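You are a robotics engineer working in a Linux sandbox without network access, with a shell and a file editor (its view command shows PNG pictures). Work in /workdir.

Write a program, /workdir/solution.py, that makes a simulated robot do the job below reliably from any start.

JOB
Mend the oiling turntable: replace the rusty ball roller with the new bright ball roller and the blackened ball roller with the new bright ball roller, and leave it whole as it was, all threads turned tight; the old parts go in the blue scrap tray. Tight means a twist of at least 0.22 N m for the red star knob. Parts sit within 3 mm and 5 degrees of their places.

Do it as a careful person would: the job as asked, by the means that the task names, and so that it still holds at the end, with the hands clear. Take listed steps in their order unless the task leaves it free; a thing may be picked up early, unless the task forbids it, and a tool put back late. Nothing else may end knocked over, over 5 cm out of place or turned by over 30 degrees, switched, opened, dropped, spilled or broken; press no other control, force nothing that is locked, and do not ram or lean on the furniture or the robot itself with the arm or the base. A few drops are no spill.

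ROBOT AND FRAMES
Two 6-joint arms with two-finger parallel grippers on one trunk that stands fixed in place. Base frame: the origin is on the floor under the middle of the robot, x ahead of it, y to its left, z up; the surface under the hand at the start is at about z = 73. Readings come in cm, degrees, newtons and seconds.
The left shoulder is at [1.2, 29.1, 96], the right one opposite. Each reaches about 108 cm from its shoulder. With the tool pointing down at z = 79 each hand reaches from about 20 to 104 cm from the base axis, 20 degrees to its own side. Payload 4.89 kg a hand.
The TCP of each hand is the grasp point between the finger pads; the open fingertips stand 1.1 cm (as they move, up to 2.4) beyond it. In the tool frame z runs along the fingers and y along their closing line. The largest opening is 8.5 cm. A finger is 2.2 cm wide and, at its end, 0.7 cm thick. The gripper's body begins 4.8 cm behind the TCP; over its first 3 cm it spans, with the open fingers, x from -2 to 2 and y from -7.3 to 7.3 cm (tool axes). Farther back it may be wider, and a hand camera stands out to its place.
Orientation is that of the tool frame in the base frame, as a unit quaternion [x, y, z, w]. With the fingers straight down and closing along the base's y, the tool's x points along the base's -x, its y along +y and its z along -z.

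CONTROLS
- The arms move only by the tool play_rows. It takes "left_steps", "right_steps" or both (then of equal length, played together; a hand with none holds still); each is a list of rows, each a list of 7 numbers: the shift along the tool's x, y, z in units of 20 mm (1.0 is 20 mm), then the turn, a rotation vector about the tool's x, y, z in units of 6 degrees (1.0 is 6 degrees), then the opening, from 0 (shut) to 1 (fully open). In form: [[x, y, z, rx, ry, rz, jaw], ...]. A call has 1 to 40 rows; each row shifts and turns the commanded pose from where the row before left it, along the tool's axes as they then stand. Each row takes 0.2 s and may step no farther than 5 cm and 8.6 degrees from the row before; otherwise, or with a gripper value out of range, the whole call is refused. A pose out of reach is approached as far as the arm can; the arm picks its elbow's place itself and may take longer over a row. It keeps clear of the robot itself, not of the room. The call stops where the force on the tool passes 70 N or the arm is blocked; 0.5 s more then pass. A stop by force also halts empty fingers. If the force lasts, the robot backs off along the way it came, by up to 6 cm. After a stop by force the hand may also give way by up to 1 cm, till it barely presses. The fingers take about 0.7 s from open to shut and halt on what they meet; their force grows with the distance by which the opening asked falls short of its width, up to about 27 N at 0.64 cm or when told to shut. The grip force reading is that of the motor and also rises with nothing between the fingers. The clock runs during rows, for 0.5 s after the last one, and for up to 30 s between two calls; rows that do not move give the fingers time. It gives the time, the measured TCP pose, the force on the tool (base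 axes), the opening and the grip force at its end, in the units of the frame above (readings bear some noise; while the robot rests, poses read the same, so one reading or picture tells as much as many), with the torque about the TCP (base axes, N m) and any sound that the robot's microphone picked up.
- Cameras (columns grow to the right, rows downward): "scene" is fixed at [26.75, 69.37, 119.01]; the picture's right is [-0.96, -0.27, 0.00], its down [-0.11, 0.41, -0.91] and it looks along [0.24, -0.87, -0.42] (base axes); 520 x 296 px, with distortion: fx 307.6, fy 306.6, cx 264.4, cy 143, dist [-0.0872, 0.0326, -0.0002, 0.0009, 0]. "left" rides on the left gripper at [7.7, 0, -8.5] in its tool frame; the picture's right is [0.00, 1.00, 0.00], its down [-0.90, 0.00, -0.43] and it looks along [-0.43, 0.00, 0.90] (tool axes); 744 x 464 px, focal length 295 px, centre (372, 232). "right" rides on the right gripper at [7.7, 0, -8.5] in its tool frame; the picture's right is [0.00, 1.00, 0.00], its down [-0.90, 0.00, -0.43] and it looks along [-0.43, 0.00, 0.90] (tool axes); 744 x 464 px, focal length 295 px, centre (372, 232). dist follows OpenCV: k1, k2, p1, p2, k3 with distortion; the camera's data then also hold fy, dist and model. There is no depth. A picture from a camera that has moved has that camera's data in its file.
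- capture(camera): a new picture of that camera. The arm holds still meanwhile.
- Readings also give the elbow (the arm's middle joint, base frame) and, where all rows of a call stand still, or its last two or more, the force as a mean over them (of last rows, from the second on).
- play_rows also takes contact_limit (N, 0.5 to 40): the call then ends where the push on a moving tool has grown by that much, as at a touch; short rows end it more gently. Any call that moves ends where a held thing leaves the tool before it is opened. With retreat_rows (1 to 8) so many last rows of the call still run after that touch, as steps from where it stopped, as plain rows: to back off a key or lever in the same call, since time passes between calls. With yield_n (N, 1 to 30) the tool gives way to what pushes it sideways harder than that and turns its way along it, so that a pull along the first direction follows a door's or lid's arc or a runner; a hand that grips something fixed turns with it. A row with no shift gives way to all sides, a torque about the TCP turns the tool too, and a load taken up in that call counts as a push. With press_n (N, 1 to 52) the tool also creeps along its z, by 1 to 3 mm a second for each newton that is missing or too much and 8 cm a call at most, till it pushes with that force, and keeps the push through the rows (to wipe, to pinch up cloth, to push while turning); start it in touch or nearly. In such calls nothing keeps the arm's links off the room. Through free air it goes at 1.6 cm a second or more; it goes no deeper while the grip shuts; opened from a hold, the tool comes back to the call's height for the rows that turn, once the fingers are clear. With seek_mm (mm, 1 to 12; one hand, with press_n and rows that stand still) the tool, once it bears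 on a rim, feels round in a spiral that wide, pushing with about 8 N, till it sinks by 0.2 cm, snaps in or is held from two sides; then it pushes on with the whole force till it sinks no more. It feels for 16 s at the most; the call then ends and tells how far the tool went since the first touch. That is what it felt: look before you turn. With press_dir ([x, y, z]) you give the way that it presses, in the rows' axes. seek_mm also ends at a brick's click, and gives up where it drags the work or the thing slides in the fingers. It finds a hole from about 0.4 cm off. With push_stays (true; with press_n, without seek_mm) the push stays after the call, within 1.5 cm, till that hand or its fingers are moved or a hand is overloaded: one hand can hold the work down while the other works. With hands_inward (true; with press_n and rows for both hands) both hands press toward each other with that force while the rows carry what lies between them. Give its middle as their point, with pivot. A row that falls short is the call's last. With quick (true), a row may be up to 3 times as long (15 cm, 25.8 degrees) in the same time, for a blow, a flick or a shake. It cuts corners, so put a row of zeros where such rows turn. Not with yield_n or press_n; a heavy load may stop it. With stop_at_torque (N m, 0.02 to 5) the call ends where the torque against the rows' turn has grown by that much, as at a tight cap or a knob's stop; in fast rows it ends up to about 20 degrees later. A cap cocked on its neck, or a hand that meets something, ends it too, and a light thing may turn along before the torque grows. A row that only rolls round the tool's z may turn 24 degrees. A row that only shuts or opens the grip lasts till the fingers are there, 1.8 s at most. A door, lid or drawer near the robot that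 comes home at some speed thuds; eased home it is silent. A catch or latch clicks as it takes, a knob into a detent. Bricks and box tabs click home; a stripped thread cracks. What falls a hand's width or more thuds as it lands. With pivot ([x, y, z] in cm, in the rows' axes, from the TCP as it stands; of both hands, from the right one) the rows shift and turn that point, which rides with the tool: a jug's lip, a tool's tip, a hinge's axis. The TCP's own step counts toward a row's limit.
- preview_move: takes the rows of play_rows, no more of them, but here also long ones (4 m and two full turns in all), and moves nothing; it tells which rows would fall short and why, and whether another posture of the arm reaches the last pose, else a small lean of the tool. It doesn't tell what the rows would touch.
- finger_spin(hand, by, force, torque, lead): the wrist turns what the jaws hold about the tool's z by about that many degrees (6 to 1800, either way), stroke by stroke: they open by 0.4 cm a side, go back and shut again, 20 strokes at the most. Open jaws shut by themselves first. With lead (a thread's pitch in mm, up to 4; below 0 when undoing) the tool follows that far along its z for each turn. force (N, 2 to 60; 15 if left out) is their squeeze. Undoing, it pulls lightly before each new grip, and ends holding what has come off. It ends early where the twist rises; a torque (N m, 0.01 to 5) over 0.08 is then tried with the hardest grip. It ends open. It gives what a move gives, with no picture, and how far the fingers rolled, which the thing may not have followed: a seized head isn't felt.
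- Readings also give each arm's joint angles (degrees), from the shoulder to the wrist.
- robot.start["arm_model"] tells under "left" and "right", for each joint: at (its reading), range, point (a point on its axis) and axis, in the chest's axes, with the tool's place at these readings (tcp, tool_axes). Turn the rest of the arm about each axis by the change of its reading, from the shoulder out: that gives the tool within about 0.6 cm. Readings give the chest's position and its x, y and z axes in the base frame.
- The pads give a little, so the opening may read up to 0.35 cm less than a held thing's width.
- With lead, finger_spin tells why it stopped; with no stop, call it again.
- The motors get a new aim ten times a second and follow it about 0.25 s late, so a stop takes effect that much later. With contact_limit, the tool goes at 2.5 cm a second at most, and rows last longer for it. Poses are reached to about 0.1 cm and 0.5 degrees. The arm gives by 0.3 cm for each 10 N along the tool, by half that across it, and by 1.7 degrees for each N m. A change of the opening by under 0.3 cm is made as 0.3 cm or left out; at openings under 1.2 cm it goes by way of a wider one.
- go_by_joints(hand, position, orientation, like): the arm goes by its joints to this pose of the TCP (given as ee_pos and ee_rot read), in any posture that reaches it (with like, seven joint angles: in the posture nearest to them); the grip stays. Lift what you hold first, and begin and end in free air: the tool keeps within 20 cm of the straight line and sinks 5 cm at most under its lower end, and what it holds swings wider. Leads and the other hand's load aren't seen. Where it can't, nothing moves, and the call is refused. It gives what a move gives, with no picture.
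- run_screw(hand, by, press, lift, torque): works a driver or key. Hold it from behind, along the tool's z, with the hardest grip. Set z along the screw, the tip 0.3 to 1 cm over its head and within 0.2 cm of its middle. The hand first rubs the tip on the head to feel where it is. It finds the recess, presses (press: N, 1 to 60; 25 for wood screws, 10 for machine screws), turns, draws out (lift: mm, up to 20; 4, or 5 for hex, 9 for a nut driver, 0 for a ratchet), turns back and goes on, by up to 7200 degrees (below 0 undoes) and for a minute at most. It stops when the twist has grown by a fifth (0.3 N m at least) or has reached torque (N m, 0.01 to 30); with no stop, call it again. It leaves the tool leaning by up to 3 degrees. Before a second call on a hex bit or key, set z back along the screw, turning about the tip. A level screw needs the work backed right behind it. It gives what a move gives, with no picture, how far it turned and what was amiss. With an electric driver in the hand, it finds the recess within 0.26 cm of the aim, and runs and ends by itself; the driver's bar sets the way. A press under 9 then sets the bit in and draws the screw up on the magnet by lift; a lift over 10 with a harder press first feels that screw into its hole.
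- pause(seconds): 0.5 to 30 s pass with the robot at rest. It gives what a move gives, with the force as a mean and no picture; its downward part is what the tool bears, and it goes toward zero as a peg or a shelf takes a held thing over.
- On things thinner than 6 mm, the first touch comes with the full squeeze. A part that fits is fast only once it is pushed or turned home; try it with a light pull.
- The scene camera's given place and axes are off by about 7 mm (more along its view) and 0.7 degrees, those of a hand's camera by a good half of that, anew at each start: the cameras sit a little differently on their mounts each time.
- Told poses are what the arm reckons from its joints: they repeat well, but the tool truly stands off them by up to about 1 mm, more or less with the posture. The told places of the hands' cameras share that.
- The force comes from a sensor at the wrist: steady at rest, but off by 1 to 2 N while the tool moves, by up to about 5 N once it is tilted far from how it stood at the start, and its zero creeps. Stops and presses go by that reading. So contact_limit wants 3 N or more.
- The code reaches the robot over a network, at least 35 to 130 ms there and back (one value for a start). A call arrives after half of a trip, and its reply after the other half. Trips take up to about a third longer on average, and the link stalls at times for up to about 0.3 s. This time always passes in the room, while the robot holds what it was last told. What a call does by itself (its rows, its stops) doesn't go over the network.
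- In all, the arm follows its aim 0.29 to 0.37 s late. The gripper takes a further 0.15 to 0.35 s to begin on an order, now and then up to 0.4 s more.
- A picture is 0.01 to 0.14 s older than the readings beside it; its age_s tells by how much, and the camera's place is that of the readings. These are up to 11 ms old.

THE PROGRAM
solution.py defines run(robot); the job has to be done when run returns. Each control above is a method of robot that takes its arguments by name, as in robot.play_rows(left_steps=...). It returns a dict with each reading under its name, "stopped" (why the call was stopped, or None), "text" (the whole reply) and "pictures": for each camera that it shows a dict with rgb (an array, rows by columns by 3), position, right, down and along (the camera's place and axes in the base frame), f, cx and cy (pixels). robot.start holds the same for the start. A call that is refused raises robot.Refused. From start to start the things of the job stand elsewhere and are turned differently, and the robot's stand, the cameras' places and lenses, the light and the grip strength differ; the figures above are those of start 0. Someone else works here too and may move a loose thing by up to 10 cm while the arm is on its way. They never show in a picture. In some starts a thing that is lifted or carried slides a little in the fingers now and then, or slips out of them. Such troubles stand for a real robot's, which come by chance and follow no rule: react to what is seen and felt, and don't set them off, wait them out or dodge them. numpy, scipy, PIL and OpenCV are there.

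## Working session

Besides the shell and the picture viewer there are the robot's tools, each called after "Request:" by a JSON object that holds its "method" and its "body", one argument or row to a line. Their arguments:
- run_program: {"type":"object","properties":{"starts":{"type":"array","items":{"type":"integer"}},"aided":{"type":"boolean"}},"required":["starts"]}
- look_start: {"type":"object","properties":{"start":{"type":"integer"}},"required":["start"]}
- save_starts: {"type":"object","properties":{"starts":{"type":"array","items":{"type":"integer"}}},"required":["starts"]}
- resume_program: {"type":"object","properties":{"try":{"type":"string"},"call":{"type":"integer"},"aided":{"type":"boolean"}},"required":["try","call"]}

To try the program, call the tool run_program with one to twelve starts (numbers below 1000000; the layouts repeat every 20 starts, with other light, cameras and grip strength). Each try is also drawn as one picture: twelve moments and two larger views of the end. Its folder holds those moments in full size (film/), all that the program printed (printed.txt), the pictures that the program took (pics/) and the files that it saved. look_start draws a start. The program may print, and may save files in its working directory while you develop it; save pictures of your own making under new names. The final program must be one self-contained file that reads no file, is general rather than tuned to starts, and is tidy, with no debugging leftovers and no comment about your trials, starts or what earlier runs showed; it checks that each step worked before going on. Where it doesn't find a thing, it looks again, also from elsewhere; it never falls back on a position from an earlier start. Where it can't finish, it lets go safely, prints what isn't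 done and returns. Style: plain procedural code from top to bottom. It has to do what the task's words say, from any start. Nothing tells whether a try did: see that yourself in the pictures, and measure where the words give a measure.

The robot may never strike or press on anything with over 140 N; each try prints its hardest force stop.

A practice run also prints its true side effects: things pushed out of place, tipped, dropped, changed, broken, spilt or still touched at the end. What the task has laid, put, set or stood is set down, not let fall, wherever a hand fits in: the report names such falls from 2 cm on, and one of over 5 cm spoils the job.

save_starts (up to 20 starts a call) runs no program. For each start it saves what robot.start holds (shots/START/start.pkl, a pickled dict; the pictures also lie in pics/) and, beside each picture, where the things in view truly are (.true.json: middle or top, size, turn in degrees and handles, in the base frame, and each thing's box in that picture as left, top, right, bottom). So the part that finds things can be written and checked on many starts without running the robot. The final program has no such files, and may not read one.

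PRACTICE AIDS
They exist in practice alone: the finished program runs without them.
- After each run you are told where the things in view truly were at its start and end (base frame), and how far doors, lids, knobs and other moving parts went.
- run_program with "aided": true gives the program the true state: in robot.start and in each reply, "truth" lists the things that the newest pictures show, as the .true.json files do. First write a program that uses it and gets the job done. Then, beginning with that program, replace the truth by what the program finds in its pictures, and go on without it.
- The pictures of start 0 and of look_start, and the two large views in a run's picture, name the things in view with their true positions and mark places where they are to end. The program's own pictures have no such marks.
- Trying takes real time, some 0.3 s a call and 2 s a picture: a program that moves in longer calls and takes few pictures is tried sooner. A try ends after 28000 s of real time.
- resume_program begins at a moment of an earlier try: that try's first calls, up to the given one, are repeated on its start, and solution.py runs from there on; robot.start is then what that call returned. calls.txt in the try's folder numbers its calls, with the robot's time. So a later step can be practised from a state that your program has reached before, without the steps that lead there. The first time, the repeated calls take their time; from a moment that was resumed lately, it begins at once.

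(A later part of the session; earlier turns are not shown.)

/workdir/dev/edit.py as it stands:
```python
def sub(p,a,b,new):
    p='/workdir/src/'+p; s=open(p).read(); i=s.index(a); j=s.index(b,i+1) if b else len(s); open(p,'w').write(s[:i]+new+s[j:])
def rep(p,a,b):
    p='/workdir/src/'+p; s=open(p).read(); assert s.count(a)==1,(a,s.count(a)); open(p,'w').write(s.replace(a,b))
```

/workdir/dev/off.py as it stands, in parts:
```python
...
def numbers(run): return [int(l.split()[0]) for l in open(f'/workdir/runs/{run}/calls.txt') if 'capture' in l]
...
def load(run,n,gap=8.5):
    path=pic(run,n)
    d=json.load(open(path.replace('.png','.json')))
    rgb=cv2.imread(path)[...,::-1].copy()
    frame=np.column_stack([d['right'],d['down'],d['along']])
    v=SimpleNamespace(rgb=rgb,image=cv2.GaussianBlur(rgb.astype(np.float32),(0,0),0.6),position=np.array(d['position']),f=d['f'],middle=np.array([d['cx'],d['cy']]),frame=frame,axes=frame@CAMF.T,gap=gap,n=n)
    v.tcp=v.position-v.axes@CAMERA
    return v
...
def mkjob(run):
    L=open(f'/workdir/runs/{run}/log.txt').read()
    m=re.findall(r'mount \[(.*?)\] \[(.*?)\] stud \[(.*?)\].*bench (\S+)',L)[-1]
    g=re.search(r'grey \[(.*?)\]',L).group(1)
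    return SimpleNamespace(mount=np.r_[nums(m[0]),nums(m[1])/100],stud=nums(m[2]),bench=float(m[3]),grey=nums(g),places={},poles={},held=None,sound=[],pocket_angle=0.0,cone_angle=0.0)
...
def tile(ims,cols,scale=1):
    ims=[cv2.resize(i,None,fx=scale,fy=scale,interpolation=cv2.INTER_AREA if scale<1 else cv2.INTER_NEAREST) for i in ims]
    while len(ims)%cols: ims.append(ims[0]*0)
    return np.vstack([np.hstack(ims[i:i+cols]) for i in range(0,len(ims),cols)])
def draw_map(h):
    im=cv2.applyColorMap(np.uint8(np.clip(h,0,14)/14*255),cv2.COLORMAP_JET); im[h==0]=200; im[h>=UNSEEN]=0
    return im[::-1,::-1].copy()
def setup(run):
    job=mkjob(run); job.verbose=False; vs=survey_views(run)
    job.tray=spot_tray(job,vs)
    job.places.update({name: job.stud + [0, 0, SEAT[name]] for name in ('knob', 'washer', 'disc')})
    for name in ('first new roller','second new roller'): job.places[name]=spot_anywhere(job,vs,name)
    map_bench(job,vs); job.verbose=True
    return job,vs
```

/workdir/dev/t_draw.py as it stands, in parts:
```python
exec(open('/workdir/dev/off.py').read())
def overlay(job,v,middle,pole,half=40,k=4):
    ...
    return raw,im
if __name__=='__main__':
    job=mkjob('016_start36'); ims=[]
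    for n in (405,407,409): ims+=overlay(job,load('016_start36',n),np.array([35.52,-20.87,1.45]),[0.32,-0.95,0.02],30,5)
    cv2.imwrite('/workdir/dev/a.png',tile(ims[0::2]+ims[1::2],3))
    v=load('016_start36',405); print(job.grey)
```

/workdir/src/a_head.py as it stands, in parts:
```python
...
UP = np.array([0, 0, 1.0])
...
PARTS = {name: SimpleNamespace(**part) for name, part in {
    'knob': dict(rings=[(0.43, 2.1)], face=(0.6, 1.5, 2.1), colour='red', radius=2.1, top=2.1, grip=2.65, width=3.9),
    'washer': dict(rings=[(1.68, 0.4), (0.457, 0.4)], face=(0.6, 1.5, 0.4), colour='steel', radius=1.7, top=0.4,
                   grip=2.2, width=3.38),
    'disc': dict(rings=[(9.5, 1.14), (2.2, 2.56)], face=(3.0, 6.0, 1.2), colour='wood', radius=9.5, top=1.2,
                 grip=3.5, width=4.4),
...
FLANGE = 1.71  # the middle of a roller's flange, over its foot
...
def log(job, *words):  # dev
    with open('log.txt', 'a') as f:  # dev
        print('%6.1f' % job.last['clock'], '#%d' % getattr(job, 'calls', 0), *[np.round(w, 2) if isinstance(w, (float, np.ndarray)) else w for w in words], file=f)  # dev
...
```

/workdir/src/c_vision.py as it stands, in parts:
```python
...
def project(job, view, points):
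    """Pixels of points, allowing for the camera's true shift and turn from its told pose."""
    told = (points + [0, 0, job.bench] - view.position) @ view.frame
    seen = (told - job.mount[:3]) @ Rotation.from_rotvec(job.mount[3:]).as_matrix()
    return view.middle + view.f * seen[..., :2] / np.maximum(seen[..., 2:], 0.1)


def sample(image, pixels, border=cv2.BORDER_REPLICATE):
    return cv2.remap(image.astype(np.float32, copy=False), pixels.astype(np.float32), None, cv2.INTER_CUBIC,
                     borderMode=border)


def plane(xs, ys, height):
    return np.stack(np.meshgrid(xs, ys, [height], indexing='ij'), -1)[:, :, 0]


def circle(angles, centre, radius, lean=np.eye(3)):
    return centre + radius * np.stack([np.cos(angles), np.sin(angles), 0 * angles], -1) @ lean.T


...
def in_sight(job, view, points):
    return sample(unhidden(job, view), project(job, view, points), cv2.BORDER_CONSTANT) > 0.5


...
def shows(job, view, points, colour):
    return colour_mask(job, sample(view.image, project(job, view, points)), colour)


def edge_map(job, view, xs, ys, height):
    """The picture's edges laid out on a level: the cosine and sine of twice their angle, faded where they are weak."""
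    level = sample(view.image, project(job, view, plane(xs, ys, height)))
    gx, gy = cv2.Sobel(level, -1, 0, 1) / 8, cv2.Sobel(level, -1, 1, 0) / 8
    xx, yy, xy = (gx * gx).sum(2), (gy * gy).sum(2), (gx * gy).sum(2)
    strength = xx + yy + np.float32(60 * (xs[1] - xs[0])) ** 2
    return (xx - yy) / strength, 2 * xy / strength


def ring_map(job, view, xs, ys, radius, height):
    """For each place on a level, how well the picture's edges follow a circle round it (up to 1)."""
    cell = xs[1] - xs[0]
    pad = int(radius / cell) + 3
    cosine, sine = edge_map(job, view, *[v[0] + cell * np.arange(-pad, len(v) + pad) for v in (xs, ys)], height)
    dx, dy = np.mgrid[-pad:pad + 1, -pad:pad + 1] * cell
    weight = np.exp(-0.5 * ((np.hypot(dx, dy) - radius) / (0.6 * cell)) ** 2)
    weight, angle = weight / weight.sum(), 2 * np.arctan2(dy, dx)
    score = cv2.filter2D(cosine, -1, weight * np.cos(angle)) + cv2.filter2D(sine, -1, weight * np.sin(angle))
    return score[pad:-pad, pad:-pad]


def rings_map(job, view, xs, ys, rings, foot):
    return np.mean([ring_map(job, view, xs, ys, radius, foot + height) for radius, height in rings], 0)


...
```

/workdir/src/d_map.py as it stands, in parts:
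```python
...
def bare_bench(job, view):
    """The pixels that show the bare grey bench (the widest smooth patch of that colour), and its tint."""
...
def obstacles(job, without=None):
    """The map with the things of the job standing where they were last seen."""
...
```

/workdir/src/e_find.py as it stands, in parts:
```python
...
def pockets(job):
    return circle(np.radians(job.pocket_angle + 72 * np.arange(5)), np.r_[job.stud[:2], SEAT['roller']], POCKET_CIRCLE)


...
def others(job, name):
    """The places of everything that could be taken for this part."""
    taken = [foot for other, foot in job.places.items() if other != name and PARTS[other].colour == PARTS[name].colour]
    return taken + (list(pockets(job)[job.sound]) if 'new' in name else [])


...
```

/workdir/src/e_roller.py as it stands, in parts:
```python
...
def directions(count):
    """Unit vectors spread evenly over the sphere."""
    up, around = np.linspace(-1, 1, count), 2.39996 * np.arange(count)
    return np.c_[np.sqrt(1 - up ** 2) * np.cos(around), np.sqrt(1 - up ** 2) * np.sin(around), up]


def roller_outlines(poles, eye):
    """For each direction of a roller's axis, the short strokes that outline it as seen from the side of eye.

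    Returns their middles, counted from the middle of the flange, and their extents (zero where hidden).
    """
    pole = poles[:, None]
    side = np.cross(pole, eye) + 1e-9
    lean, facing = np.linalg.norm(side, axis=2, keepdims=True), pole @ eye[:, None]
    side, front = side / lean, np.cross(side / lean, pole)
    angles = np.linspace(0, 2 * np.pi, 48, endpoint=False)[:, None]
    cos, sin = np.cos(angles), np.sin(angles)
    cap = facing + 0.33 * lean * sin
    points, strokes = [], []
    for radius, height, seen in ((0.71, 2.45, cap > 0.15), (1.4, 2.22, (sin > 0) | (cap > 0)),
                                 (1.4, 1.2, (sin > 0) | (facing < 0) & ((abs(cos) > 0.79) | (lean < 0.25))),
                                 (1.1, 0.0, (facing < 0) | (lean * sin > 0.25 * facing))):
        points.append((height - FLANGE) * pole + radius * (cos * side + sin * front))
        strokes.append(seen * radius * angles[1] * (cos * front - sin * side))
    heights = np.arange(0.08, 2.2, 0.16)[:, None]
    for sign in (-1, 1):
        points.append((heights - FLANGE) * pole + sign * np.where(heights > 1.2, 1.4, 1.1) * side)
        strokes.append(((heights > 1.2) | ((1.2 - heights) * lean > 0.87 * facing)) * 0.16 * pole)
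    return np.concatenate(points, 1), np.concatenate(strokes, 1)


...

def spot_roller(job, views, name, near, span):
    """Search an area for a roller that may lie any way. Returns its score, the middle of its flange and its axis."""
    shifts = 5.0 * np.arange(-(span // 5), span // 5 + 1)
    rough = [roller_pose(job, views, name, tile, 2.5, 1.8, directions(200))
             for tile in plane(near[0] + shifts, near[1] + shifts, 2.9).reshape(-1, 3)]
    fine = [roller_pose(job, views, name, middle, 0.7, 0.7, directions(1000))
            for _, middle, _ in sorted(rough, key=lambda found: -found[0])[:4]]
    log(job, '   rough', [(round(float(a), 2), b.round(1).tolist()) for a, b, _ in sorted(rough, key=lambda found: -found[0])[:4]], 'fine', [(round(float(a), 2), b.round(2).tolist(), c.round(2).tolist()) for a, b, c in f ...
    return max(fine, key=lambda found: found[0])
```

```bash
cd /workdir; cat > dev/cases.py <<'EOF'
import glob,re,sys,pickle
import numpy as np
nums=lambda s:np.array([float(x) for x in s.replace(',',' ').split()])
cases=[]
for f in sorted(glob.glob('/workdir/runs/01[89]_start*/log.txt')+glob.glob('/workdir/runs/02*_start*/log.txt')):
    for l in open(f):
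        m=re.search(r'#(\d+) FOUND (.*roller) \[(.*?)\] (?:\[(.*?)\])? ?T \[(.*?)\] y\S+ t(\d+)',l)
        if m and (m.group(4) or int(m.group(6))>3):
            foot=nums(m.group(3)); pole=nums(m.group(4)) if m.group(4) else np.array([0,0,1.]); T=nums(m.group(5))-[0,0,73]; t=int(m.group(6))
            c=foot+[0,0,1.71]-0.31*pole; tilt=np.degrees(np.arccos(np.clip(pole[2],-1,1)))
            cases.append((f.split('/')[-2],int(m.group(1)),m.group(2),T,t,c,tilt))
pickle.dump(cases,open('/workdir/dev/cases.pkl','wb'))
bad=[c for c in cases if np.linalg.norm((c[3]-c[5])[:2])>0.35 or abs(c[4]-c[6])>18 or abs(c[3][2]-c[5][2])>0.45]
print(len(cases),'bad',len(bad), 'tilts',np.unique([round(c[4]/15)*15 for c in cases],return_counts=True))
for c in bad: print(c[0],c[1],c[2][:6],c[3],c[4],(c[5]-c[3]).round(1),round(c[6]))
EOF
python3 dev/cases.py; grep -A14 "FOUND first" runs/018_start43/log.txt | tail -16 | cut -c1-330
```

```text
92 bad 43 tilts (array([ 15,  30,  45,  75,  90, 150, 180]), array([ 1,  5,  4, 27, 31, 20,  4]))
018_start42 248 first  [ 31.4 -23.6   2.8] 48 [-0.8  0.3  0.1] 172
018_start42 283 first  [40.1 33.9  1.4] 90 [-0.2 -0.1  0.6] 102
018_start42 306 first  [39.  34.   1.4] 90 [0.6 0.2 1.1] 88
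018_start42 342 first  [38.4 34.   1.4] 90 [ 0.9  0.4 -0.4] 100
018_start42 363 first  [37.2 34.5  1.4] 90 [ 0.9 -0.1  1.3] 80
018_start42 375 first  [37.1 34.7  1.4] 90 [-0.3  0.2 -0.1] 101
018_start42 436 first  [39.3 34.3  1.4] 90 [-0.2 -0.3  0.9] 104
018_start42 463 first  [39.4 34.1  1.4] 90 [-0.1 -0.2  0.8] 103
018_start42 490 first  [39.4 34.1  1.4] 90 [-0.3 -0.1  0.5] 99
018_start43 277 first  [42.1 24.6  1.4] 90 [0.5 0.2 0. ] 89
018_start43 317 first  [42.  24.6  1.4] 90 [-0.1 -0.   0.6] 102
018_start43 375 first  [41.7 24.4  1.4] 90 [-0.2 -0.4  0.5] 130
018_start43 397 first  [41.  24.6  1.4] 90 [ 0.5 -0.4 -0.5] 81
018_start43 422 first  [42.2 22.6  1.4] 90 [-0.2  0.5 -0.4] 160
018_start44 284 first  [ 39.5 -35.5   1.4] 75 [-0.4 -0.2 -0.2] 134
018_start44 310 first  [ 42.8 -34.8   1.4] 75 [-0.2  0.4 -0.1] 100
018_start44 351 first  [34.8 16.6  1.4] 75 [ 0.8  0.1 -0.2] 152
018_start44 372 first  [34.9 16.7  1.4] 75 [0.3 0.5 0.3] 73
018_start44 435 first  [36.1 16.4  1.4] 90 [-0.   0.4  1.2] 73
018_start44 448 first  [36.  16.8  1.4] 75 [-0.2  0.4 -0.9] 104
018_start44 470 first  [35.2 16.9  1.4] 75 [0.8 0.5 0.4] 98
018_start44 514 first  [36.4 16.9  1.4] 90 [0.1 0.5 0.3] 81
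018_start46 359 first  [48.4 16.8  1.4] 90 [-0.9 -0.2  0.8] 113
018_start46 382 first  [47.1 16.4  1.4] 90 [-0.4  0.5 -0.2] 138
018_start46 404 first  [46.7 16.8  1.4] 90 [ 0.4  0.3 -0.8] 136
018_start46 449 first  [48.1 16.7  1.4] 90 [-0.5  0.3  0.3] 139
018_start47 372 first  [ 33.  -26.5   1.4] 75 [-0.2  0.2  0.3] 112
018_start47 415 first  [44.  31.2  1.4] 75 [-0.3  0.1 -0.8] 133
018_start47 428 first  [44.  31.2  1.4] 75 [-0.3  0.1 -0.8] 139
018_start47 441 first  [44.  31.2  1.4] 75 [-0.3  0.1 -0.8] 139
018_start47 454 first  [44.  31.2  1.4] 75 [-0.3  0.1 -0.8] 139
018_start47 467 first  [44.  31.2  1.4] 75 [-0.3  0.1 -0.6] 139
018_start47 480 first  [44.  31.2  1.4] 75 [-0.3  0.6 -0.1] 94
018_start47 502 first  [44.1 31.3  1.4] 75 [ 0.   0.4 -0.4] 104
018_start47 524 first  [44.  31.3  1.4] 75 [ 0.6 -0.1  0.5] 160
018_start49 273 first  [ 45.9 -19.    1.4] 75 [-0.3  1.   0.6] 132
018_start49 333 first  [ 36.8 -15.7   1.4] 90 [-0.1  0.5  1.4] 77
018_start49 346 first  [ 35.8 -15.6   1.4] 75 [-0.3  0.6 -0.1] 98
018_start49 390 first  [ 34.1 -15.4   1.4] 75 [-0.1  0.6  0.4] 93
018_start49 426 first  [ 36.  -15.1   1.4] 75 [ 0.5 -0.3 -0.2] 76
018_start49 469 first  [ 37.1 -15.6   1.4] 90 [-1.   0.6 -0.7] 160
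018_start49 523 first  [ 36.3 -15.9   1.4] 75 [-0.5  0.8 -0.7] 172
018_start49 541 first  [ 36.3 -15.8   1.4] 75 [-0.5  0.9  0.6] 121
 706.5 #444    rough [(0.36, [41.7, 24.3, 1.1])] fine [(0.38, [42.17, 24.0, 1.28], [0.27, -0.96, -0.09])]
 706.5 #444 FOUND first new roller [42.17 24.   -0.43] [ 0.27 -0.96 -0.09] T [42.2, 24.2, 74.4] y-162.0 t90
 706.5 #445 attitude first new roller -74.05 -45.0 room 2.61
 721.3 #451 closed first new roller p [42.52 22.8   2.62] F [0.3, -1.3, 1.1] Tz -0.03 gap 2.75 gf 28.9 J7 -37.7 
 724.7 #453 spot first new roller [42.  24.4] free 10.38
 727.2 #455 carried first new roller p [42.02 24.43  8.37] F [-0.1, -1.2, 0.3] Tz -0.01 gap 2.75 gf 28.6 J7 -67.4 
 727.2 #456 attitude first new roller -10.0 -45.0 room 2.28
 734.9 #460 set down first new roller -0.44 p [43.21 24.18  2.62] F [0.4, -0.8, 0.8] Tz -0.11 gap 2.75 gf 28.6 J7 -1.6 stopped in row 10 (left hand): the force on the tool changed by as muc
 736.6 #461 let go first new roller [41.98 24.4  -0.44] p [43.21 24.17  2.62] F [0.3, -1.0, 0.5] Tz -0.14 gap 4.16 gf 0.0 J7 -1.6 
 742.1 #466    spot first new roller [40.7  23.68 -0.14] score 0.19
 742.1 #466    rough [(0.35, [41.8, 24.8, 1.1])] fine [(0.37, [41.9, 24.78, 1.28], [0.08, 0.73, 0.68])]
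 747.9 #470    spot first new roller [41.66 23.72  0.5 ] score 0.23
 747.9 #470    rough [(0.34, [41.8, 24.7, 1.1]), (0.31, [39.6, 12.7, 1.1]), (0.25, [39.3, 13.8, 2.6]), (0.24, [47.5, 13.3, 3.5])] fine [(0.36, [41.9, 23.96, 0.4], [-0.08, -0.93, 0.36]), (0.33, [39.6, 12.6, 1.1], [0.98, 0.19, -0.09]), (0.32, [39.42, 13.12, 2.08], [0.98, 0.19, -0.09]), (0.26, [47.55, 13.97, 2.8], [0.92, -0.04, 0.4
 776.3 #475    spot first new roller [41.78 23.72  0.  ] score 0.33
 776.3 #475    rough [(0.36, [41.6, 24.5, 2.0]), (0.23, [39.5, 11.9, 2.0]), (0.23, [47.8, 13.8, 2.3]), (0.23, [31.4, 12.6, 1.4])] fine [(0.38, [41.71, 24.68, 1.65], [0.29, 0.93, -0.22]), (0.0, [39.48, 11.9, 2.0], [0.0, 0.0, -1.0]), (0.22, [48.05, 13.12, 1.78], [0.89, 0.09, 0.44]), (0.0, [31.4, 12.62, 1.4], [0.0, 0.0, -1.0])]
 801.0 #480    spot first new roller [41.78 24.2   0.5 ] score 0.23
```

```bash
cd /workdir; cat > dev/t_crops.py <<'EOF'
exec(open('/workdir/dev/off.py').read())
import pickle
cases=pickle.load(open('/workdir/dev/cases.pkl','rb'))
ims=[]
sel=[('42',283),('42',342),('43',375),('43',422),('44',284),('44',351),('46',359),('46',404),('47',415),('49',333),('49',523),('42',248)]
for s,n in sel:
    c=[c for c in cases if c[0].endswith(s) and c[1]==n][0]; job=mkjob(c[0]); N=numbers(c[0]); i=N.index(n)
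    for k in N[i-1:i+1]:
        v=load(c[0],k); p=project(job,v,c[3]).round().astype(int); h=32
        pad=cv2.copyMakeBorder(v.rgb[...,::-1],h,h,h,h,cv2.BORDER_CONSTANT)
        im=cv2.resize(pad[p[1]:p[1]+2*h,p[0]:p[0]+2*h],None,fx=3,fy=3,interpolation=cv2.INTER_CUBIC); cv2.putText(im,f'{s}/{k} t{c[4]}',(2,12),0,0.45,(0,255,255),1); ims.append(im)
cv2.imwrite('/workdir/dev/a.png',tile(ims,6))
EOF
python3 dev/t_crops.py
```

```text
(no output)
```

View /workdir/dev/a.png

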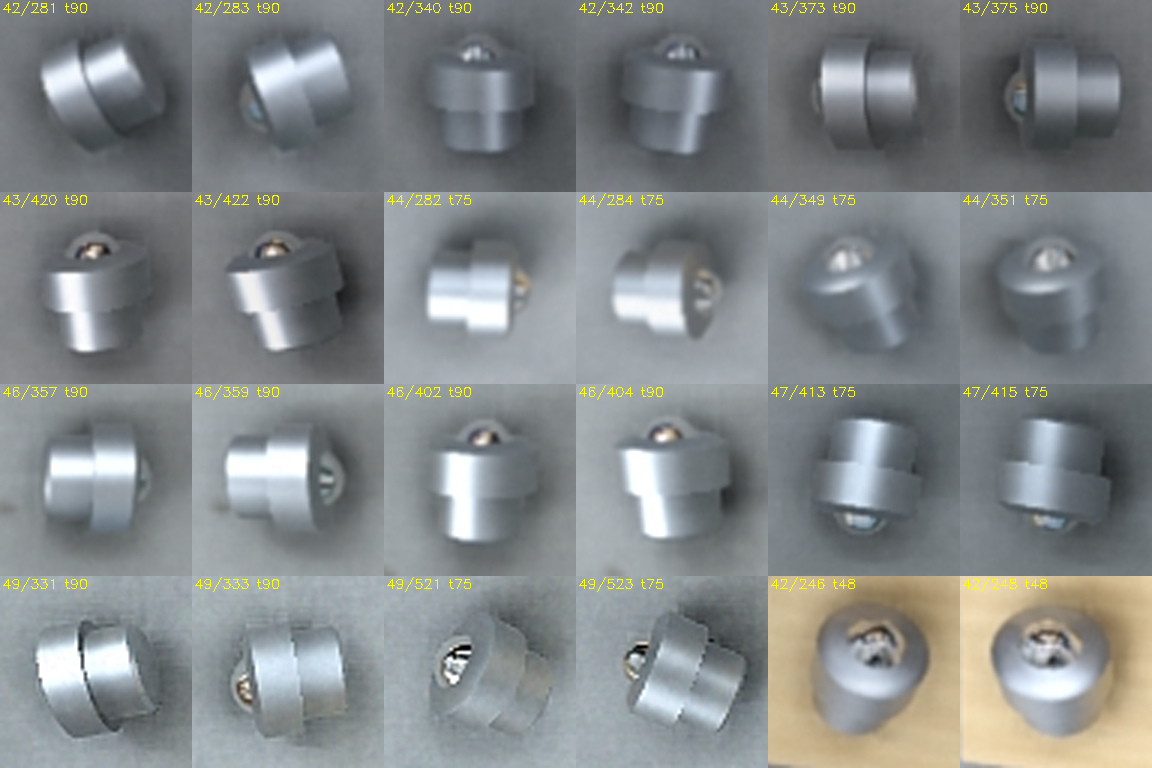

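```bash
cd /workdir; nproc; cat > dev/t_tune.py <<'EOF'
exec(open('/workdir/dev/off.py').read())
import pickle
from numpy.lib.stride_tricks import sliding_window_view
from multiprocessing import Pool
cv2.setNumThreads(1)
cases=[c for c in pickle.load(open('/workdir/dev/cases.pkl','rb'))]
def data(c):
    job=mkjob(c[0]); N=numbers(c[0]); i=N.index(c[1]); return job,[load(c[0],k) for k in N[i-1:i+1]]
def outlines(poles, eye, M, ball):
    pole = poles[:, None]
    side = np.cross(pole, eye) + 1e-9
    lean, facing = np.linalg.norm(side, axis=2, keepdims=True), pole @ eye[:, None]
    side, front = side / lean, np.cross(side / lean, pole)
    angles = np.linspace(0, 2 * np.pi, 40, endpoint=False)[:, None]
    cos, sin = np.cos(angles), np.sin(angles)
    cap = facing + M['slope'] * lean * sin
    points, strokes = [], []
    R,r,h1,h2=M['R'],M['r'],M['h1'],M['h2']
    for radius, height, seen in ((M['rt'], M['ht'], cap > 0.15), (R, h2, (sin > 0) | (cap > 0)),
                                 (R, h1, (sin > 0) | (facing < 0) & ((abs(cos) > 0.79) | (lean < 0.25))),
                                 (r, h1, M['inner']*((facing < -0.15) & (sin>0))),
                                 (r, M['h0'], (facing < 0)*np.where(sin>0,1,M['back']) + (facing>=0)*(lean * sin > 0.25 * facing))):
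        points.append((height - FLANGE) * pole + radius * (cos * side + sin * front))
        strokes.append(seen * radius * angles[1] * (cos * front - sin * side))
    heights = np.arange(0.1, 2.2, 0.2)[:, None]
    for sign in (-1, 1):
        points.append((heights - FLANGE) * pole + sign * np.where(heights > 1.2, R, r) * side)
        strokes.append(M['sil']*((heights > 1.2) | ((1.2 - heights) * lean > 0.87 * facing)) * 0.2 * pole)
    if ball and M['ball']:
        up=np.cross(eye,side); up=up*np.sign((up*pole).sum(2,keepdims=True))
        a=np.linspace(-1,1,9)[:,None]*0.9; rb=M['rb']
        p=(2.8-rb-FLANGE)*pole+rb*(np.cos(a)*up+np.sin(a)*side)
        points.append(p); strokes.append(M['ball']*(((p*pole).sum(2,keepdims=True)+FLANGE>M['ht'])&(facing>-0.3))*rb*0.225*(np.cos(a)*side-np.sin(a)*up))
    return np.concatenate(points, 1), np.concatenate(strokes, 1)
def maps(job,view,xs,ys,height,M):
    cell=xs[1]-xs[0]
    level=sample(view.image,project(job,view,plane(xs,ys,height)))
    if M['log']: level=100*np.log(np.maximum(level,0)+20)
    if M['pre']: level=cv2.GaussianBlur(level,(0,0),M['pre']/cell)
    out=[]
    K=M['K']
    if M['hp']: level=level-cv2.GaussianBlur(level,(0,0),M['hp']/cell)
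    gx,gy=cv2.Sobel(level,-1,0,1)/8/cell,cv2.Sobel(level,-1,1,0)/8/cell
    tot=(gx*gx+gy*gy).sum(2)
    for k in range(K):
        a=np.pi*k/K; g=((gy*np.cos(a)-gx*np.sin(a))**2).sum(2)
        f=g/(g+M['mix']*(tot-g)+M['sat']**2)
        f=np.float32(f)
        if M['post']: f=cv2.GaussianBlur(f,(0,0),M['post']/cell)
        if M['sub']: f=f-M['sub']*cv2.GaussianBlur(f,(0,0),M['subs']/cell)
        out.append(f)
    out=np.array(out)
    return out-M['iso']*out.mean(0)
def scores(job, view, poles, middles, cell, M, ball):
    centre = middles.mean(0)
    camera = view.position - [0, 0, job.bench]
    eye = (camera - centre) / np.linalg.norm(camera - centre)
    points, strokes = (v[..., :2] - v[..., 2:] * eye[:2] / eye[2] for v in outlines(poles, eye, M, ball))
    L=np.linalg.norm(strokes,axis=2); W=np.float32(L/L.sum(1,keepdims=True)**M['pow']/18**(1-M['pow']))
    B=np.rint(np.arctan2(strokes[...,1],strokes[...,0])/np.pi*M['K']).astype(int)%M['K']
    spots = (camera + (middles - camera) * (centre[2] - camera[2]) / (middles[:, 2:] - camera[2]))[:, :2]
    cells, spot_cells = np.rint(points / cell).astype(int), np.rint((spots - spots.min(0)) / cell).astype(int)
    pad = abs(cells).max()+4
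    xs, ys = (low + cell * np.arange(-pad, count + pad + 1) for low, count in zip(spots.min(0), spot_cells.max(0)))
    win=sliding_window_view(maps(job,view,xs,ys,centre[2],M),spot_cells.max(0)+1,(1,2))
    return np.array([np.tensordot(w[w>0],win[b[w>0],c[w>0,0]+pad,c[w>0,1]+pad],1)[tuple(spot_cells.T)] for w,b,c in zip(W,B,cells)])
M0=dict(R=1.4,r=1.1,h0=0,h1=1.2,h2=2.22,rt=0.71,ht=2.45,slope=0.33,inner=0,back=1,sil=1,ball=0,rb=0.85,log=0,pre=0,hp=0,K=12,mix=1,sat=60,post=0.04,sub=0,subs=0.3,iso=1,pow=1)
POLES=directions(500)
def one(a):
    i,M=a; c=cases[i]; job,vs=D[i]; cell=0.08
    st=np.arange(-0.96,0.97,cell)
    mid=np.concatenate([plane(c[3][0]+st,c[3][1]+st,c[3][2]+u).reshape(-1,3) for u in (-0.5,-0.25,0,0.25,0.5)])
    S=np.mean([scores(job,v,POLES,mid,cell,M,'new' in c[2]) for v in vs],0)
    cen=mid[None]-0.31*POLES[:,None]; tilt=np.degrees(np.arccos(POLES[:,2]))
    good=(np.linalg.norm((cen-c[3])[...,:2],axis=2)<0.33)&(abs(cen[...,2]-c[3][2])<0.45)&(abs(tilt-c[4])<17)[:,None]
    g=np.where(good,S,-1); k,j=np.unravel_index(g.argmax(),g.shape)
    wrong=(POLES@POLES[k]<np.cos(np.radians(35)))
    b=S[wrong].max()
    return g.max(),b,good.ravel()[S.argmax()]
D=[data(c) for c in cases]
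def ev(**kw):
    M=dict(M0,**kw)
    with Pool(os.cpu_count()) as p: r=np.array(p.map(one,[(i,M) for i in range(len(cases))]))
    ratio=r[:,0]/r[:,1]
    print(kw,'ok %d/%d'%(r[:,2].sum(),len(r)),'ratio',np.percentile(ratio,[3,10,25,50]).round(2),'score',np.percentile(r[:,0],[3,50]).round(2),flush=True)
    return r
EOF
cat > dev/t1.py <<'EOF'
exec(open('/workdir/dev/t_tune.py').read())
t=time.time(); ev(); print(time.time()-t)
ev(hp=0.15,sat=40)
ev(mix=0,sat=80,iso=0,sub=1)
ev(mix=0,hp=0.15,sat=60,iso=0,sub=1)
ev(mix=0.2,hp=0.15,sat=40,iso=0.5,sub=0.5)
EOF
OMP_NUM_THREADS=1 OPENBLAS_NUM_THREADS=1 python3 dev/t1.py
```

```text
2
{} ok 44/92 ratio [0.86 0.89 0.93 1.01] score [0.17 0.2 ]
8.704330205917358
{'hp': 0.15, 'sat': 40} ok 79/92 ratio [1.   1.05 1.09 1.19] score [0.16 0.22]
{'mix': 0, 'sat': 80, 'iso': 0, 'sub': 1} ok 70/92 ratio [1.01 1.07 1.13 1.19] score [0.17 0.23]
{'mix': 0, 'hp': 0.15, 'sat': 60, 'iso': 0, 'sub': 1} ok 86/92 ratio [1.03 1.08 1.15 1.23] score [0.16 0.19]
{'mix': 0.2, 'hp': 0.15, 'sat': 40, 'iso': 0.5, 'sub': 0.5} ok 85/92 ratio [1.05 1.06 1.09 1.13] score [0.23 0.28]
```

```bash
cd /workdir; cat > dev/t2.py <<'EOF'
exec(open('/workdir/dev/t_tune.py').read())
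cur=dict(mix=0,hp=0.15,sat=60,iso=0,sub=1)
def obj(r):
    q=np.log(np.maximum(r[:,0]/r[:,1],0.5)); return np.mean(np.minimum(q,0.25))+np.mean(np.sort(q)[:12])+0.2*r[:,2].mean()
best=obj(ev(**cur))
for key,vals in [('log',[1]),('hp',[0.08,0.25]),('sat',[25,40,90]),('ball',[1,2]),('h2',[2.1,2.16]),('r',[1.06,1.14]),('R',[1.36]),('h0',[0.06]),('sil',[0.5,1.5]),('back',[0.4]),('inner',[1]),('post',[0,0.07]),('sub',[0.5]),('subs',[0.18,0.5]),('mix',[0.1]),('iso',[0.4]),('pow',[0.5]),('rt',[0.8]),('ht',[2.38]),('K',[8]),('pre',[0.04])]:
    for v in vals:
        o=obj(ev(**dict(cur,**{key:v})))
        if o>best+0.002: best=o; cur[key]=v; print('  -> keep',key,v,round(o,3))
print(cur)
EOF
OMP_NUM_THREADS=1 OPENBLAS_NUM_THREADS=1 python3 dev/t2.py | sed 's/^{.*} ok/ok/' | grep -B1 -E "keep|^\{"
```

```text
ok 86/92 ratio [1.01 1.08 1.17 1.27] score [0.15 0.2 ]
  -> keep log 1 0.42
--
ok 83/92 ratio [1.03 1.08 1.2  1.35] score [0.14 0.19]
  -> keep ball 1 0.433
ok 83/92 ratio [1.03 1.1  1.21 1.35] score [0.14 0.19]
  -> keep ball 2 0.447
--
ok 85/92 ratio [1.04 1.11 1.21 1.35] score [0.13 0.19]
  -> keep sil 1.5 0.45
--
ok 87/92 ratio [1.06 1.13 1.21 1.3 ] score [0.18 0.26]
  -> keep subs 0.5 0.481
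--
ok 88/92 ratio [1.09 1.13 1.24 1.31] score [0.2  0.28]
  -> keep pow 0.5 0.505
--
ok 85/92 ratio [1.09 1.14 1.21 1.31] score [0.18 0.27]
{'mix': 0, 'hp': 0.15, 'sat': 60, 'iso': 0, 'sub': 1, 'log': 1, 'ball': 2, 'sil': 1.5, 'subs': 0.5, 'pow': 0.5}
```

```bash
cd /workdir; python3 - <<'EOF'
exec(open('/workdir/dev/edit.py').read())
import shutil
s=open('/workdir/src_v1/c_vision.py').read()
sub('c_vision.py','def edge_map(','def rings_map(',s[s.index('def ring_map('):s.index('def rings_map(')])
sub('e_roller.py','def roller_outlines','def spot_roller','''def roller_outlines(poles, eye, has_ball):
    """For each direction of a roller's axis, the short strokes that outline it for an eye in this direction.

    Returns their middles, counted from the middle of the flange, and their extents (zero where hidden).
    """
    pole = poles[:, None]
    side = np.cross(pole, eye) + 1e-9
    lean, facing = np.linalg.norm(side, axis=2, keepdims=True), pole @ eye[:, None]
    side, front = side / lean, np.cross(side / lean, pole)
    angles = np.linspace(0, 2 * np.pi, 40, endpoint=False)[:, None]
    cos, sin = np.cos(angles), np.sin(angles)
    cap = facing + 0.33 * lean * sin
    points, strokes = [], []
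    for radius, height, seen in ((0.71, 2.45, cap > 0.15), (1.4, 2.22, (sin > 0) | (cap > 0)),
                                 (1.4, 1.2, (sin > 0) | (facing < 0) & ((abs(cos) > 0.79) | (lean < 0.25))),
                                 (1.1, 0.0, (facing < 0) | (lean * sin > 0.25 * facing))):
        points.append(height * pole + radius * (cos * side + sin * front))
        strokes.append(seen * radius * angles[1] * (cos * front - sin * side))
    heights = np.arange(0.1, 2.2, 0.2)[:, None]
    for sign in (-1, 1):
        points.append(heights * pole + sign * np.where(heights > 1.2, 1.4, 1.1) * side)
        strokes.append(((heights > 1.2) | ((1.2 - heights) * lean > 0.87 * facing)) * 0.3 * pole)
    arc, crown = np.linspace(-0.9, 0.9, 9)[:, None], np.cross(eye, side)
    points.append(1.95 * pole + 0.85 * (np.cos(arc) * crown + np.sin(arc) * side))
    seen = has_ball & (lean * np.cos(arc) > 0.59) & (facing > -0.3)
    strokes.append(seen * 0.38 * (np.cos(arc) * side - np.sin(arc) * crown))
    return np.concatenate(points, 1) - FLANGE * pole, np.concatenate(strokes, 1)


def sharp_edges(job, view, xs, ys, height):
    """For each of twelve directions, how much a sharp edge running that way stands out at each place on a level."""
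    cell = xs[1] - xs[0]
    level = np.log(np.maximum(sample(view.image, project(job, view, plane(xs, ys, height))), 0) + 20)
    level -= cv2.GaussianBlur(level, (0, 0), 0.15 / cell)
    gx, gy = cv2.Sobel(level, -1, 0, 1), cv2.Sobel(level, -1, 1, 0)
    across = np.dstack([((gy * np.cos(way) - gx * np.sin(way)) ** 2).sum(2) for way in np.arange(12) * np.pi / 12])
    strength = np.float32(across / (across + (4.8 * cell) ** 2))
    return cv2.GaussianBlur(strength, (0, 0), 0.04 / cell) - cv2.GaussianBlur(strength, (0, 0), 0.5 / cell)


def outline_scores(job, view, name, poles, middles, cell):
    """How well the picture's edges follow a roller's outline, for each axis and each of some close-lying middles."""
    centre, camera = middles.mean(0), view.position - [0, 0, job.bench]
    eye = (camera - centre) / np.linalg.norm(camera - centre)
    points, strokes = (v[..., :2] - v[..., 2:] * eye[:2] / eye[2] for v in roller_outlines(poles, eye, 'new' in name))
    lengths = np.linalg.norm(strokes, axis=2)
    weights = np.float32(lengths / np.sqrt(18 * lengths.sum(1, keepdims=True)))
    ways = np.rint(np.arctan2(strokes[..., 1], strokes[..., 0]) * 12 / np.pi).astype(int) % 12
    spots = (camera + (middles - camera) * (centre[2] - camera[2]) / (middles[:, 2:] - camera[2]))[:, :2]
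    spot_cells = np.rint((spots - spots.min(0)) / cell).astype(int)
    pad = int(abs(points).max() / cell) + 4
    xs, ys = (low + cell * np.arange(-pad, count + pad + 1) for low, count in zip(spots.min(0), spot_cells.max(0)))
    edges = np.moveaxis(sharp_edges(job, view, xs, ys, centre[2]), 2, 0).copy()
    shifted = np.lib.stride_tricks.sliding_window_view(edges, spot_cells.max(0) + 1, (1, 2))
    return np.array([np.tensordot(weight[weight > 0], shifted[way, i, j][weight > 0], 1)[tuple(spot_cells.T)]
                     for weight, way, (i, j) in zip(weights, ways, np.rint(points / cell + pad).astype(int).swapaxes(1, 2))])


def roller_pose(job, views, name, near, span, depth, poles):
    """The best score, flange middle and axis for a roller within span of a point and depth of its height."""
    cell = 0.07 if span < 1 else 0.12
    steps = np.arange(-span, span, cell)
    middles = np.concatenate([plane(near[0] + steps, near[1] + steps, height)
                              for height in np.arange(max(near[2] - depth, 0.8), near[2] + depth, 2.5 * cell)])
    views = [view for view in views if in_sight(job, view, near[None, None]).all()]
    if len(views) < 2:
        return 0.0, near, UP
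    around = circle(np.arange(8) * np.pi / 4, 0, 0.8)
    coloured = np.mean([shows(job, view, middles + shift, PARTS[name].colour) for view in views for shift in around], 0)
    trust = np.clip(4 * coloured - 1, 0, 1)
    for place in others(job, name):
        trust *= np.linalg.norm(middles[..., :2] - place[:2], axis=2) > (2.0 if place[2] < 5 else 0)
    if trust.max() < 0.5:
        return 0.0, near, UP
    middles = middles.reshape(-1, 3)
    score = trust.ravel() * np.mean([outline_scores(job, view, name, poles, middles, cell) for view in views], 0)
    i, j = np.unravel_index(score.argmax(), score.shape)
    return score[i, j], middles[j], poles[i]


''')
EOF
cat > dev/t3.py <<'EOF'
exec(open('/workdir/dev/off.py').read())
import pickle
from multiprocessing import Pool
cv2.setNumThreads(1)
cases=pickle.load(open('/workdir/dev/cases.pkl','rb'))
def state(run,n):
    job=mkjob(run); job.verbose=False; 
    for l in open(f'/workdir/runs/{run}/log.txt'):
        if int(l.split()[1][1:])>=n: break
        m=re.search(r'(?:FOUND|let go) (.*?) \[(.*?)\]',l)
        if m: job.places[m.group(1)]=nums(m.group(2))
        m=re.search(r'BASE \[(.*?)\] (\S+) (\[.*?\])',l)
        if m:
            job.stud=nums(m.group(1)); job.pocket_angle=float(m.group(2)); job.sound=[k for k,c in enumerate(eval(m.group(3))) if c=='steel']
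        m=re.search(r'spot second new roller \[(.*?)\]',l)
        if m and 'second new roller' not in job.places: job.places['second new roller']=nums(m.group(1))
    return job
def one(i):
    c=cases[i]; job=state(c[0],c[1]); N=numbers(c[0]); k=N.index(c[1]); vs=[load(c[0],n) for n in N[k-1:k+1]]
    rng=np.random.default_rng(i); near=c[3]+np.r_[rng.uniform(-2,2,2),0]; t=time.time()
    s,m,p=spot_roller(job,vs,c[2],near,2); cen=m-0.31*p; dt=time.time()-t
    fp=0,None
    if i%4==0:
        job.places['fake']=c[3]*[1,1,0]; PARTS['fake']=PARTS[c[2]]
        f=spot_roller(job,vs,c[2],near,14); fp=f[0],f[1].round(1)
    return s,np.linalg.norm((cen-c[3])[:2]),cen[2]-c[3][2],np.degrees(np.arccos(p[2]))-c[4],dt,fp
if __name__=='__main__':
    with Pool(2) as p: R=p.map(one,range(len(cases)),1)
    r=np.array([x[:5] for x in R]); print('score',np.percentile(r[:,0],[0,3,10,50]).round(2),'xy',np.percentile(r[:,1],[50,90,100]).round(2),'z',np.percentile(r[:,2],[0,10,90,100]).round(2),'tilt',np.percentile(abs(r[:,3]),[50,90,100]).round(),'t',r[:,4].mean())
    for c,x in zip(cases,r):
        if x[1]>0.35 or abs(x[2])>0.45 or abs(x[3])>18 or x[0]<0.2: print(c[0],c[1],c[2][:6],c[4],x.round(2))
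    print(sorted([(round(float(x[5][0]),2),c[0][-2:],c[2][:3],x[5][1].tolist()) for c,x in zip(cases,R) if x[5][0]],reverse=True)[:10])
EOF
OMP_NUM_THREADS=1 OPENBLAS_NUM_THREADS=1 python3 dev/t3.py
```

```text
score [0.11 0.19 0.23 0.3 ] xy [0.11 0.23 1.88] z [-0.32 -0.27  0.27  0.94] tilt [ 5. 12. 27.] t 0.45140269269113953
018_start42 363 first  90 [ 0.19  0.2  -0.2   4.54  0.45]
018_start42 398 first  90 [0.19 0.3  0.12 3.16 0.44]
018_start42 436 first  90 [0.18 0.43 0.3  9.27 0.46]
018_start44 351 first  75 [  0.11   1.88   0.82 -27.35   0.41]
018_start44 372 first  75 [ 0.19  0.05 -0.17  2.57  0.41]
018_start44 470 first  75 [0.18 0.15 0.03 1.98 0.43]
018_start45 308 first  154 [ 0.36  0.23  0.67 10.57  0.5 ]
018_start45 368 first  153 [ 0.36  0.17  0.58 16.73  0.42]
018_start45 428 first  153 [0.35 0.47 0.94 5.74 0.45]
018_start46 404 first  90 [0.27 0.31 0.48 5.8  0.44]
018_start47 395 first  90 [ 0.26  0.23  0.93 -8.81  0.45]
[(0.23, '43', 'fir', [38.6, -44.9, 4.1]), (0.2, '45', 'fir', [33.4, -30.1, 3.7]), (0.19, '42', 'rus', [44.2, 2.6, 2.6]), (0.18, '49', 'fir', [32.8, -26.2, 3.5]), (0.18, '47', 'fir', [36.4, 20.1, 4.0]), (0.18, '46', 'fir', [32.1, -24.7, 0.8]), (0.17, '49', 'fir', [33.0, -26.9, 2.8]), (0.17, '47', 'fir', [36.4, 20.1, 4.0]), (0.16, '48', 'fir', [31.0, 7.3, 5.1]), (0.16, '48', 'fir', [30.9, 7.2, 5.4])]
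```

```bash
cd /workdir; python3 - <<'EOF'
exec(open('/workdir/dev/edit.py').read())
sub('e_roller.py',"    coloured = np.mean(","def spot_roller",'''    colours = ('steel', 'soot') if 'new' in name else (PARTS[name].colour,)
    coloured = np.mean([sum(shows(job, view, middles + shift, colour) for colour in colours)
                        for view in views for shift in around], 0).ravel()
    trust, middles = np.clip(4 * coloured - 1, 0, 1), middles.reshape(-1, 3)
    for place in others(job, name):
        trust *= np.linalg.norm(middles[:, :2] - place[:2], axis=1) > 2.0
    if trust.max() < 0.5:
        return 0.0, near, UP
    profile = np.array([(1.1, 0), (1.4, 1.2), (1.4, 2.22), (0.4, 2.7) if 'new' in name else (0.71, 2.45)]) - [0, FLANGE]
    resting = (np.c_[np.sqrt(1 - poles[:, 2] ** 2), -poles[:, 2]] @ profile.T).max(1, keepdims=True)
    trust = trust * np.where(abs(middles[:, 2] - resting) < 0.22, 1.0, 0.78)  # most end up on the bench itself
    score = trust * np.mean([outline_scores(job, view, name, poles, middles, cell) for view in views], 0)
    i, j = np.unravel_index(score.argmax(), score.shape)
    return score[i, j], middles[j], poles[i]


''')
rep('e_find.py',"    taken = [foot for other, foot in job.places.items() if other != name and PARTS[other].colour == PARTS[name].colour]\n    return taken + (list(pockets(job)[job.sound]) if 'new' in name else [])",
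"    if name in ('knob', 'disc'):\n        return []\n    taken = [foot for other, foot in job.places.items() if other != name and (other == 'washer' or 'roller' in other)]\n    return taken + list(pockets(job)[job.sound])")
EOF
OMP_NUM_THREADS=1 OPENBLAS_NUM_THREADS=1 python3 dev/t3.py
cat > dev/t4.py <<'EOF'
exec(open('/workdir/dev/off.py').read())
ims=[]
for r in ['018_start41','018_start40','018_start44']:
    job,vs=setup(r); ims.append(draw_map(obstacles(job)))
cv2.imwrite('/workdir/dev/a.png',tile(ims,2,2))
EOF
python3 dev/t4.py
```

```text
score [0.11 0.18 0.21 0.28] xy [0.11 0.26 2.75] z [-1.98 -0.14  0.16  0.39] tilt [ 5. 16. 27.] t 0.5250007613845493
018_start42 248 first  48 [ 0.19  0.08 -0.11 -0.82  0.61]
018_start42 363 first  90 [0.18 0.2  0.15 4.54 0.55]
018_start42 398 first  90 [ 0.18  0.32  0.01 15.98  0.53]
018_start42 463 first  90 [0.18 0.4  0.32 8.23 0.52]
018_start44 351 first  75 [  0.11   1.79   0.39 -27.35   0.53]
018_start44 372 first  75 [ 0.17  0.43  0.21 -1.46  0.56]
018_start44 470 first  75 [0.18 0.15 0.03 1.98 0.51]
018_start44 490 first  75 [ 0.13  2.75  0.19 27.19  0.57]
018_start46 198 rusty  27 [  0.22   0.35  -1.75 -13.9    0.46]
018_start46 270 first  39 [ 0.22  0.19 -0.85 -1.73  0.53]
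018_start47 291 rusty  26 [  0.22   0.38  -1.98 -15.73   0.47]
[(0.39, '49', 'fir', [36.1, -15.6, 1.3]), (0.36, '48', 'fir', [32.9, -3.9, 1.0]), (0.36, '48', 'fir', [32.7, -3.9, 1.0]), (0.35, '49', 'fir', [37.5, -15.5, 1.5]), (0.35, '45', 'fir', [55.5, 28.2, 1.0]), (0.34, '48', 'fir', [32.8, -4.0, 1.0]), (0.34, '45', 'fir', [54.4, 27.8, 1.2]), (0.33, '45', 'fir', [39.9, -19.1, 1.2]), (0.32, '47', 'fir', [44.2, 31.2, 1.5]), (0.29, '43', 'fir', [42.0, 24.3, 1.5])]
```

View /workdir/dev/a.png

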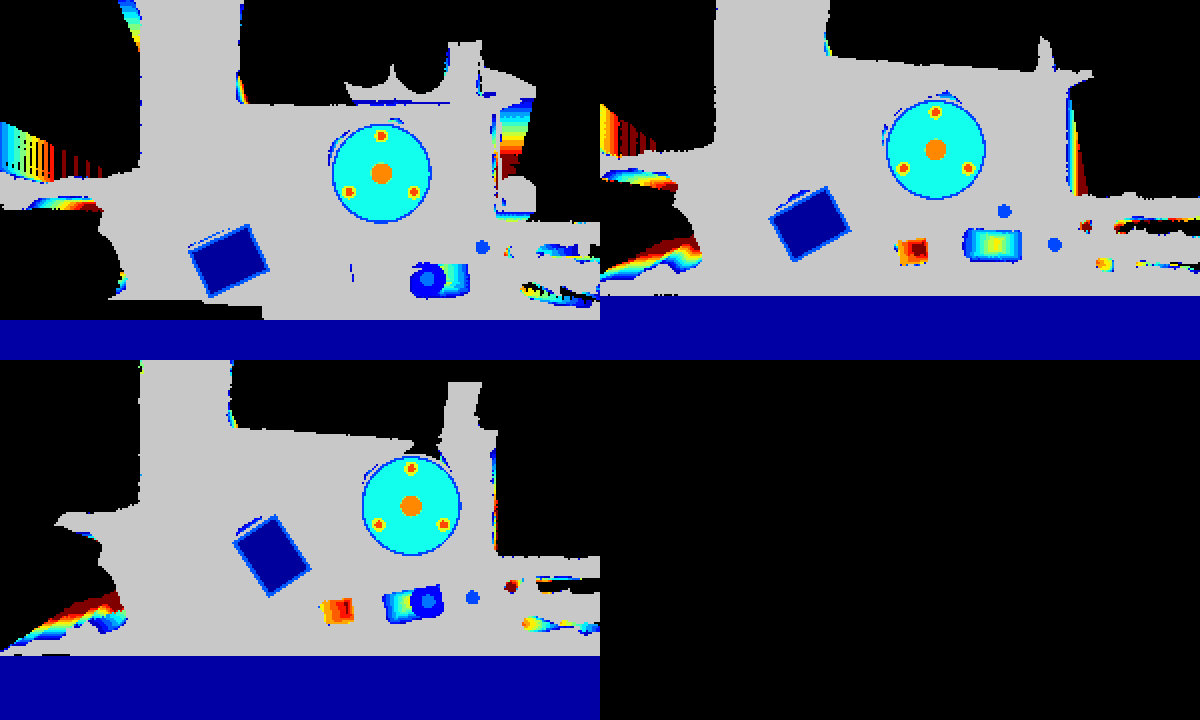

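```bash
cd /workdir; cat > dev/t5.py <<'EOF'
exec(open('/workdir/dev/off.py').read())
ims=[]
job,vs=setup(sys.argv[1])
for v in vs:
    b,u=bare_bench(job,v); im=v.rgb[...,::-1].copy(); im[b]=im[b]*0.6+np.array([0,80,0]); ims.append(im); print(u.round(2),b.mean().round(2))
cv2.imwrite('/workdir/dev/a.png',tile(ims,3,0.55))
EOF
python3 dev/t5.py 018_start41
```

```text
[ 5.36  0.03 -0.02] 0.31
[ 5.43  0.03 -0.02] 0.31
[ 5.44  0.02 -0.02] 0.42
[ 5.5   0.01 -0.02] 0.43
[ 5.54  0.01 -0.01] 0.4
[ 5.34 -0.   -0.02] 0.23
[ 5.51  0.   -0.02] 0.32
```

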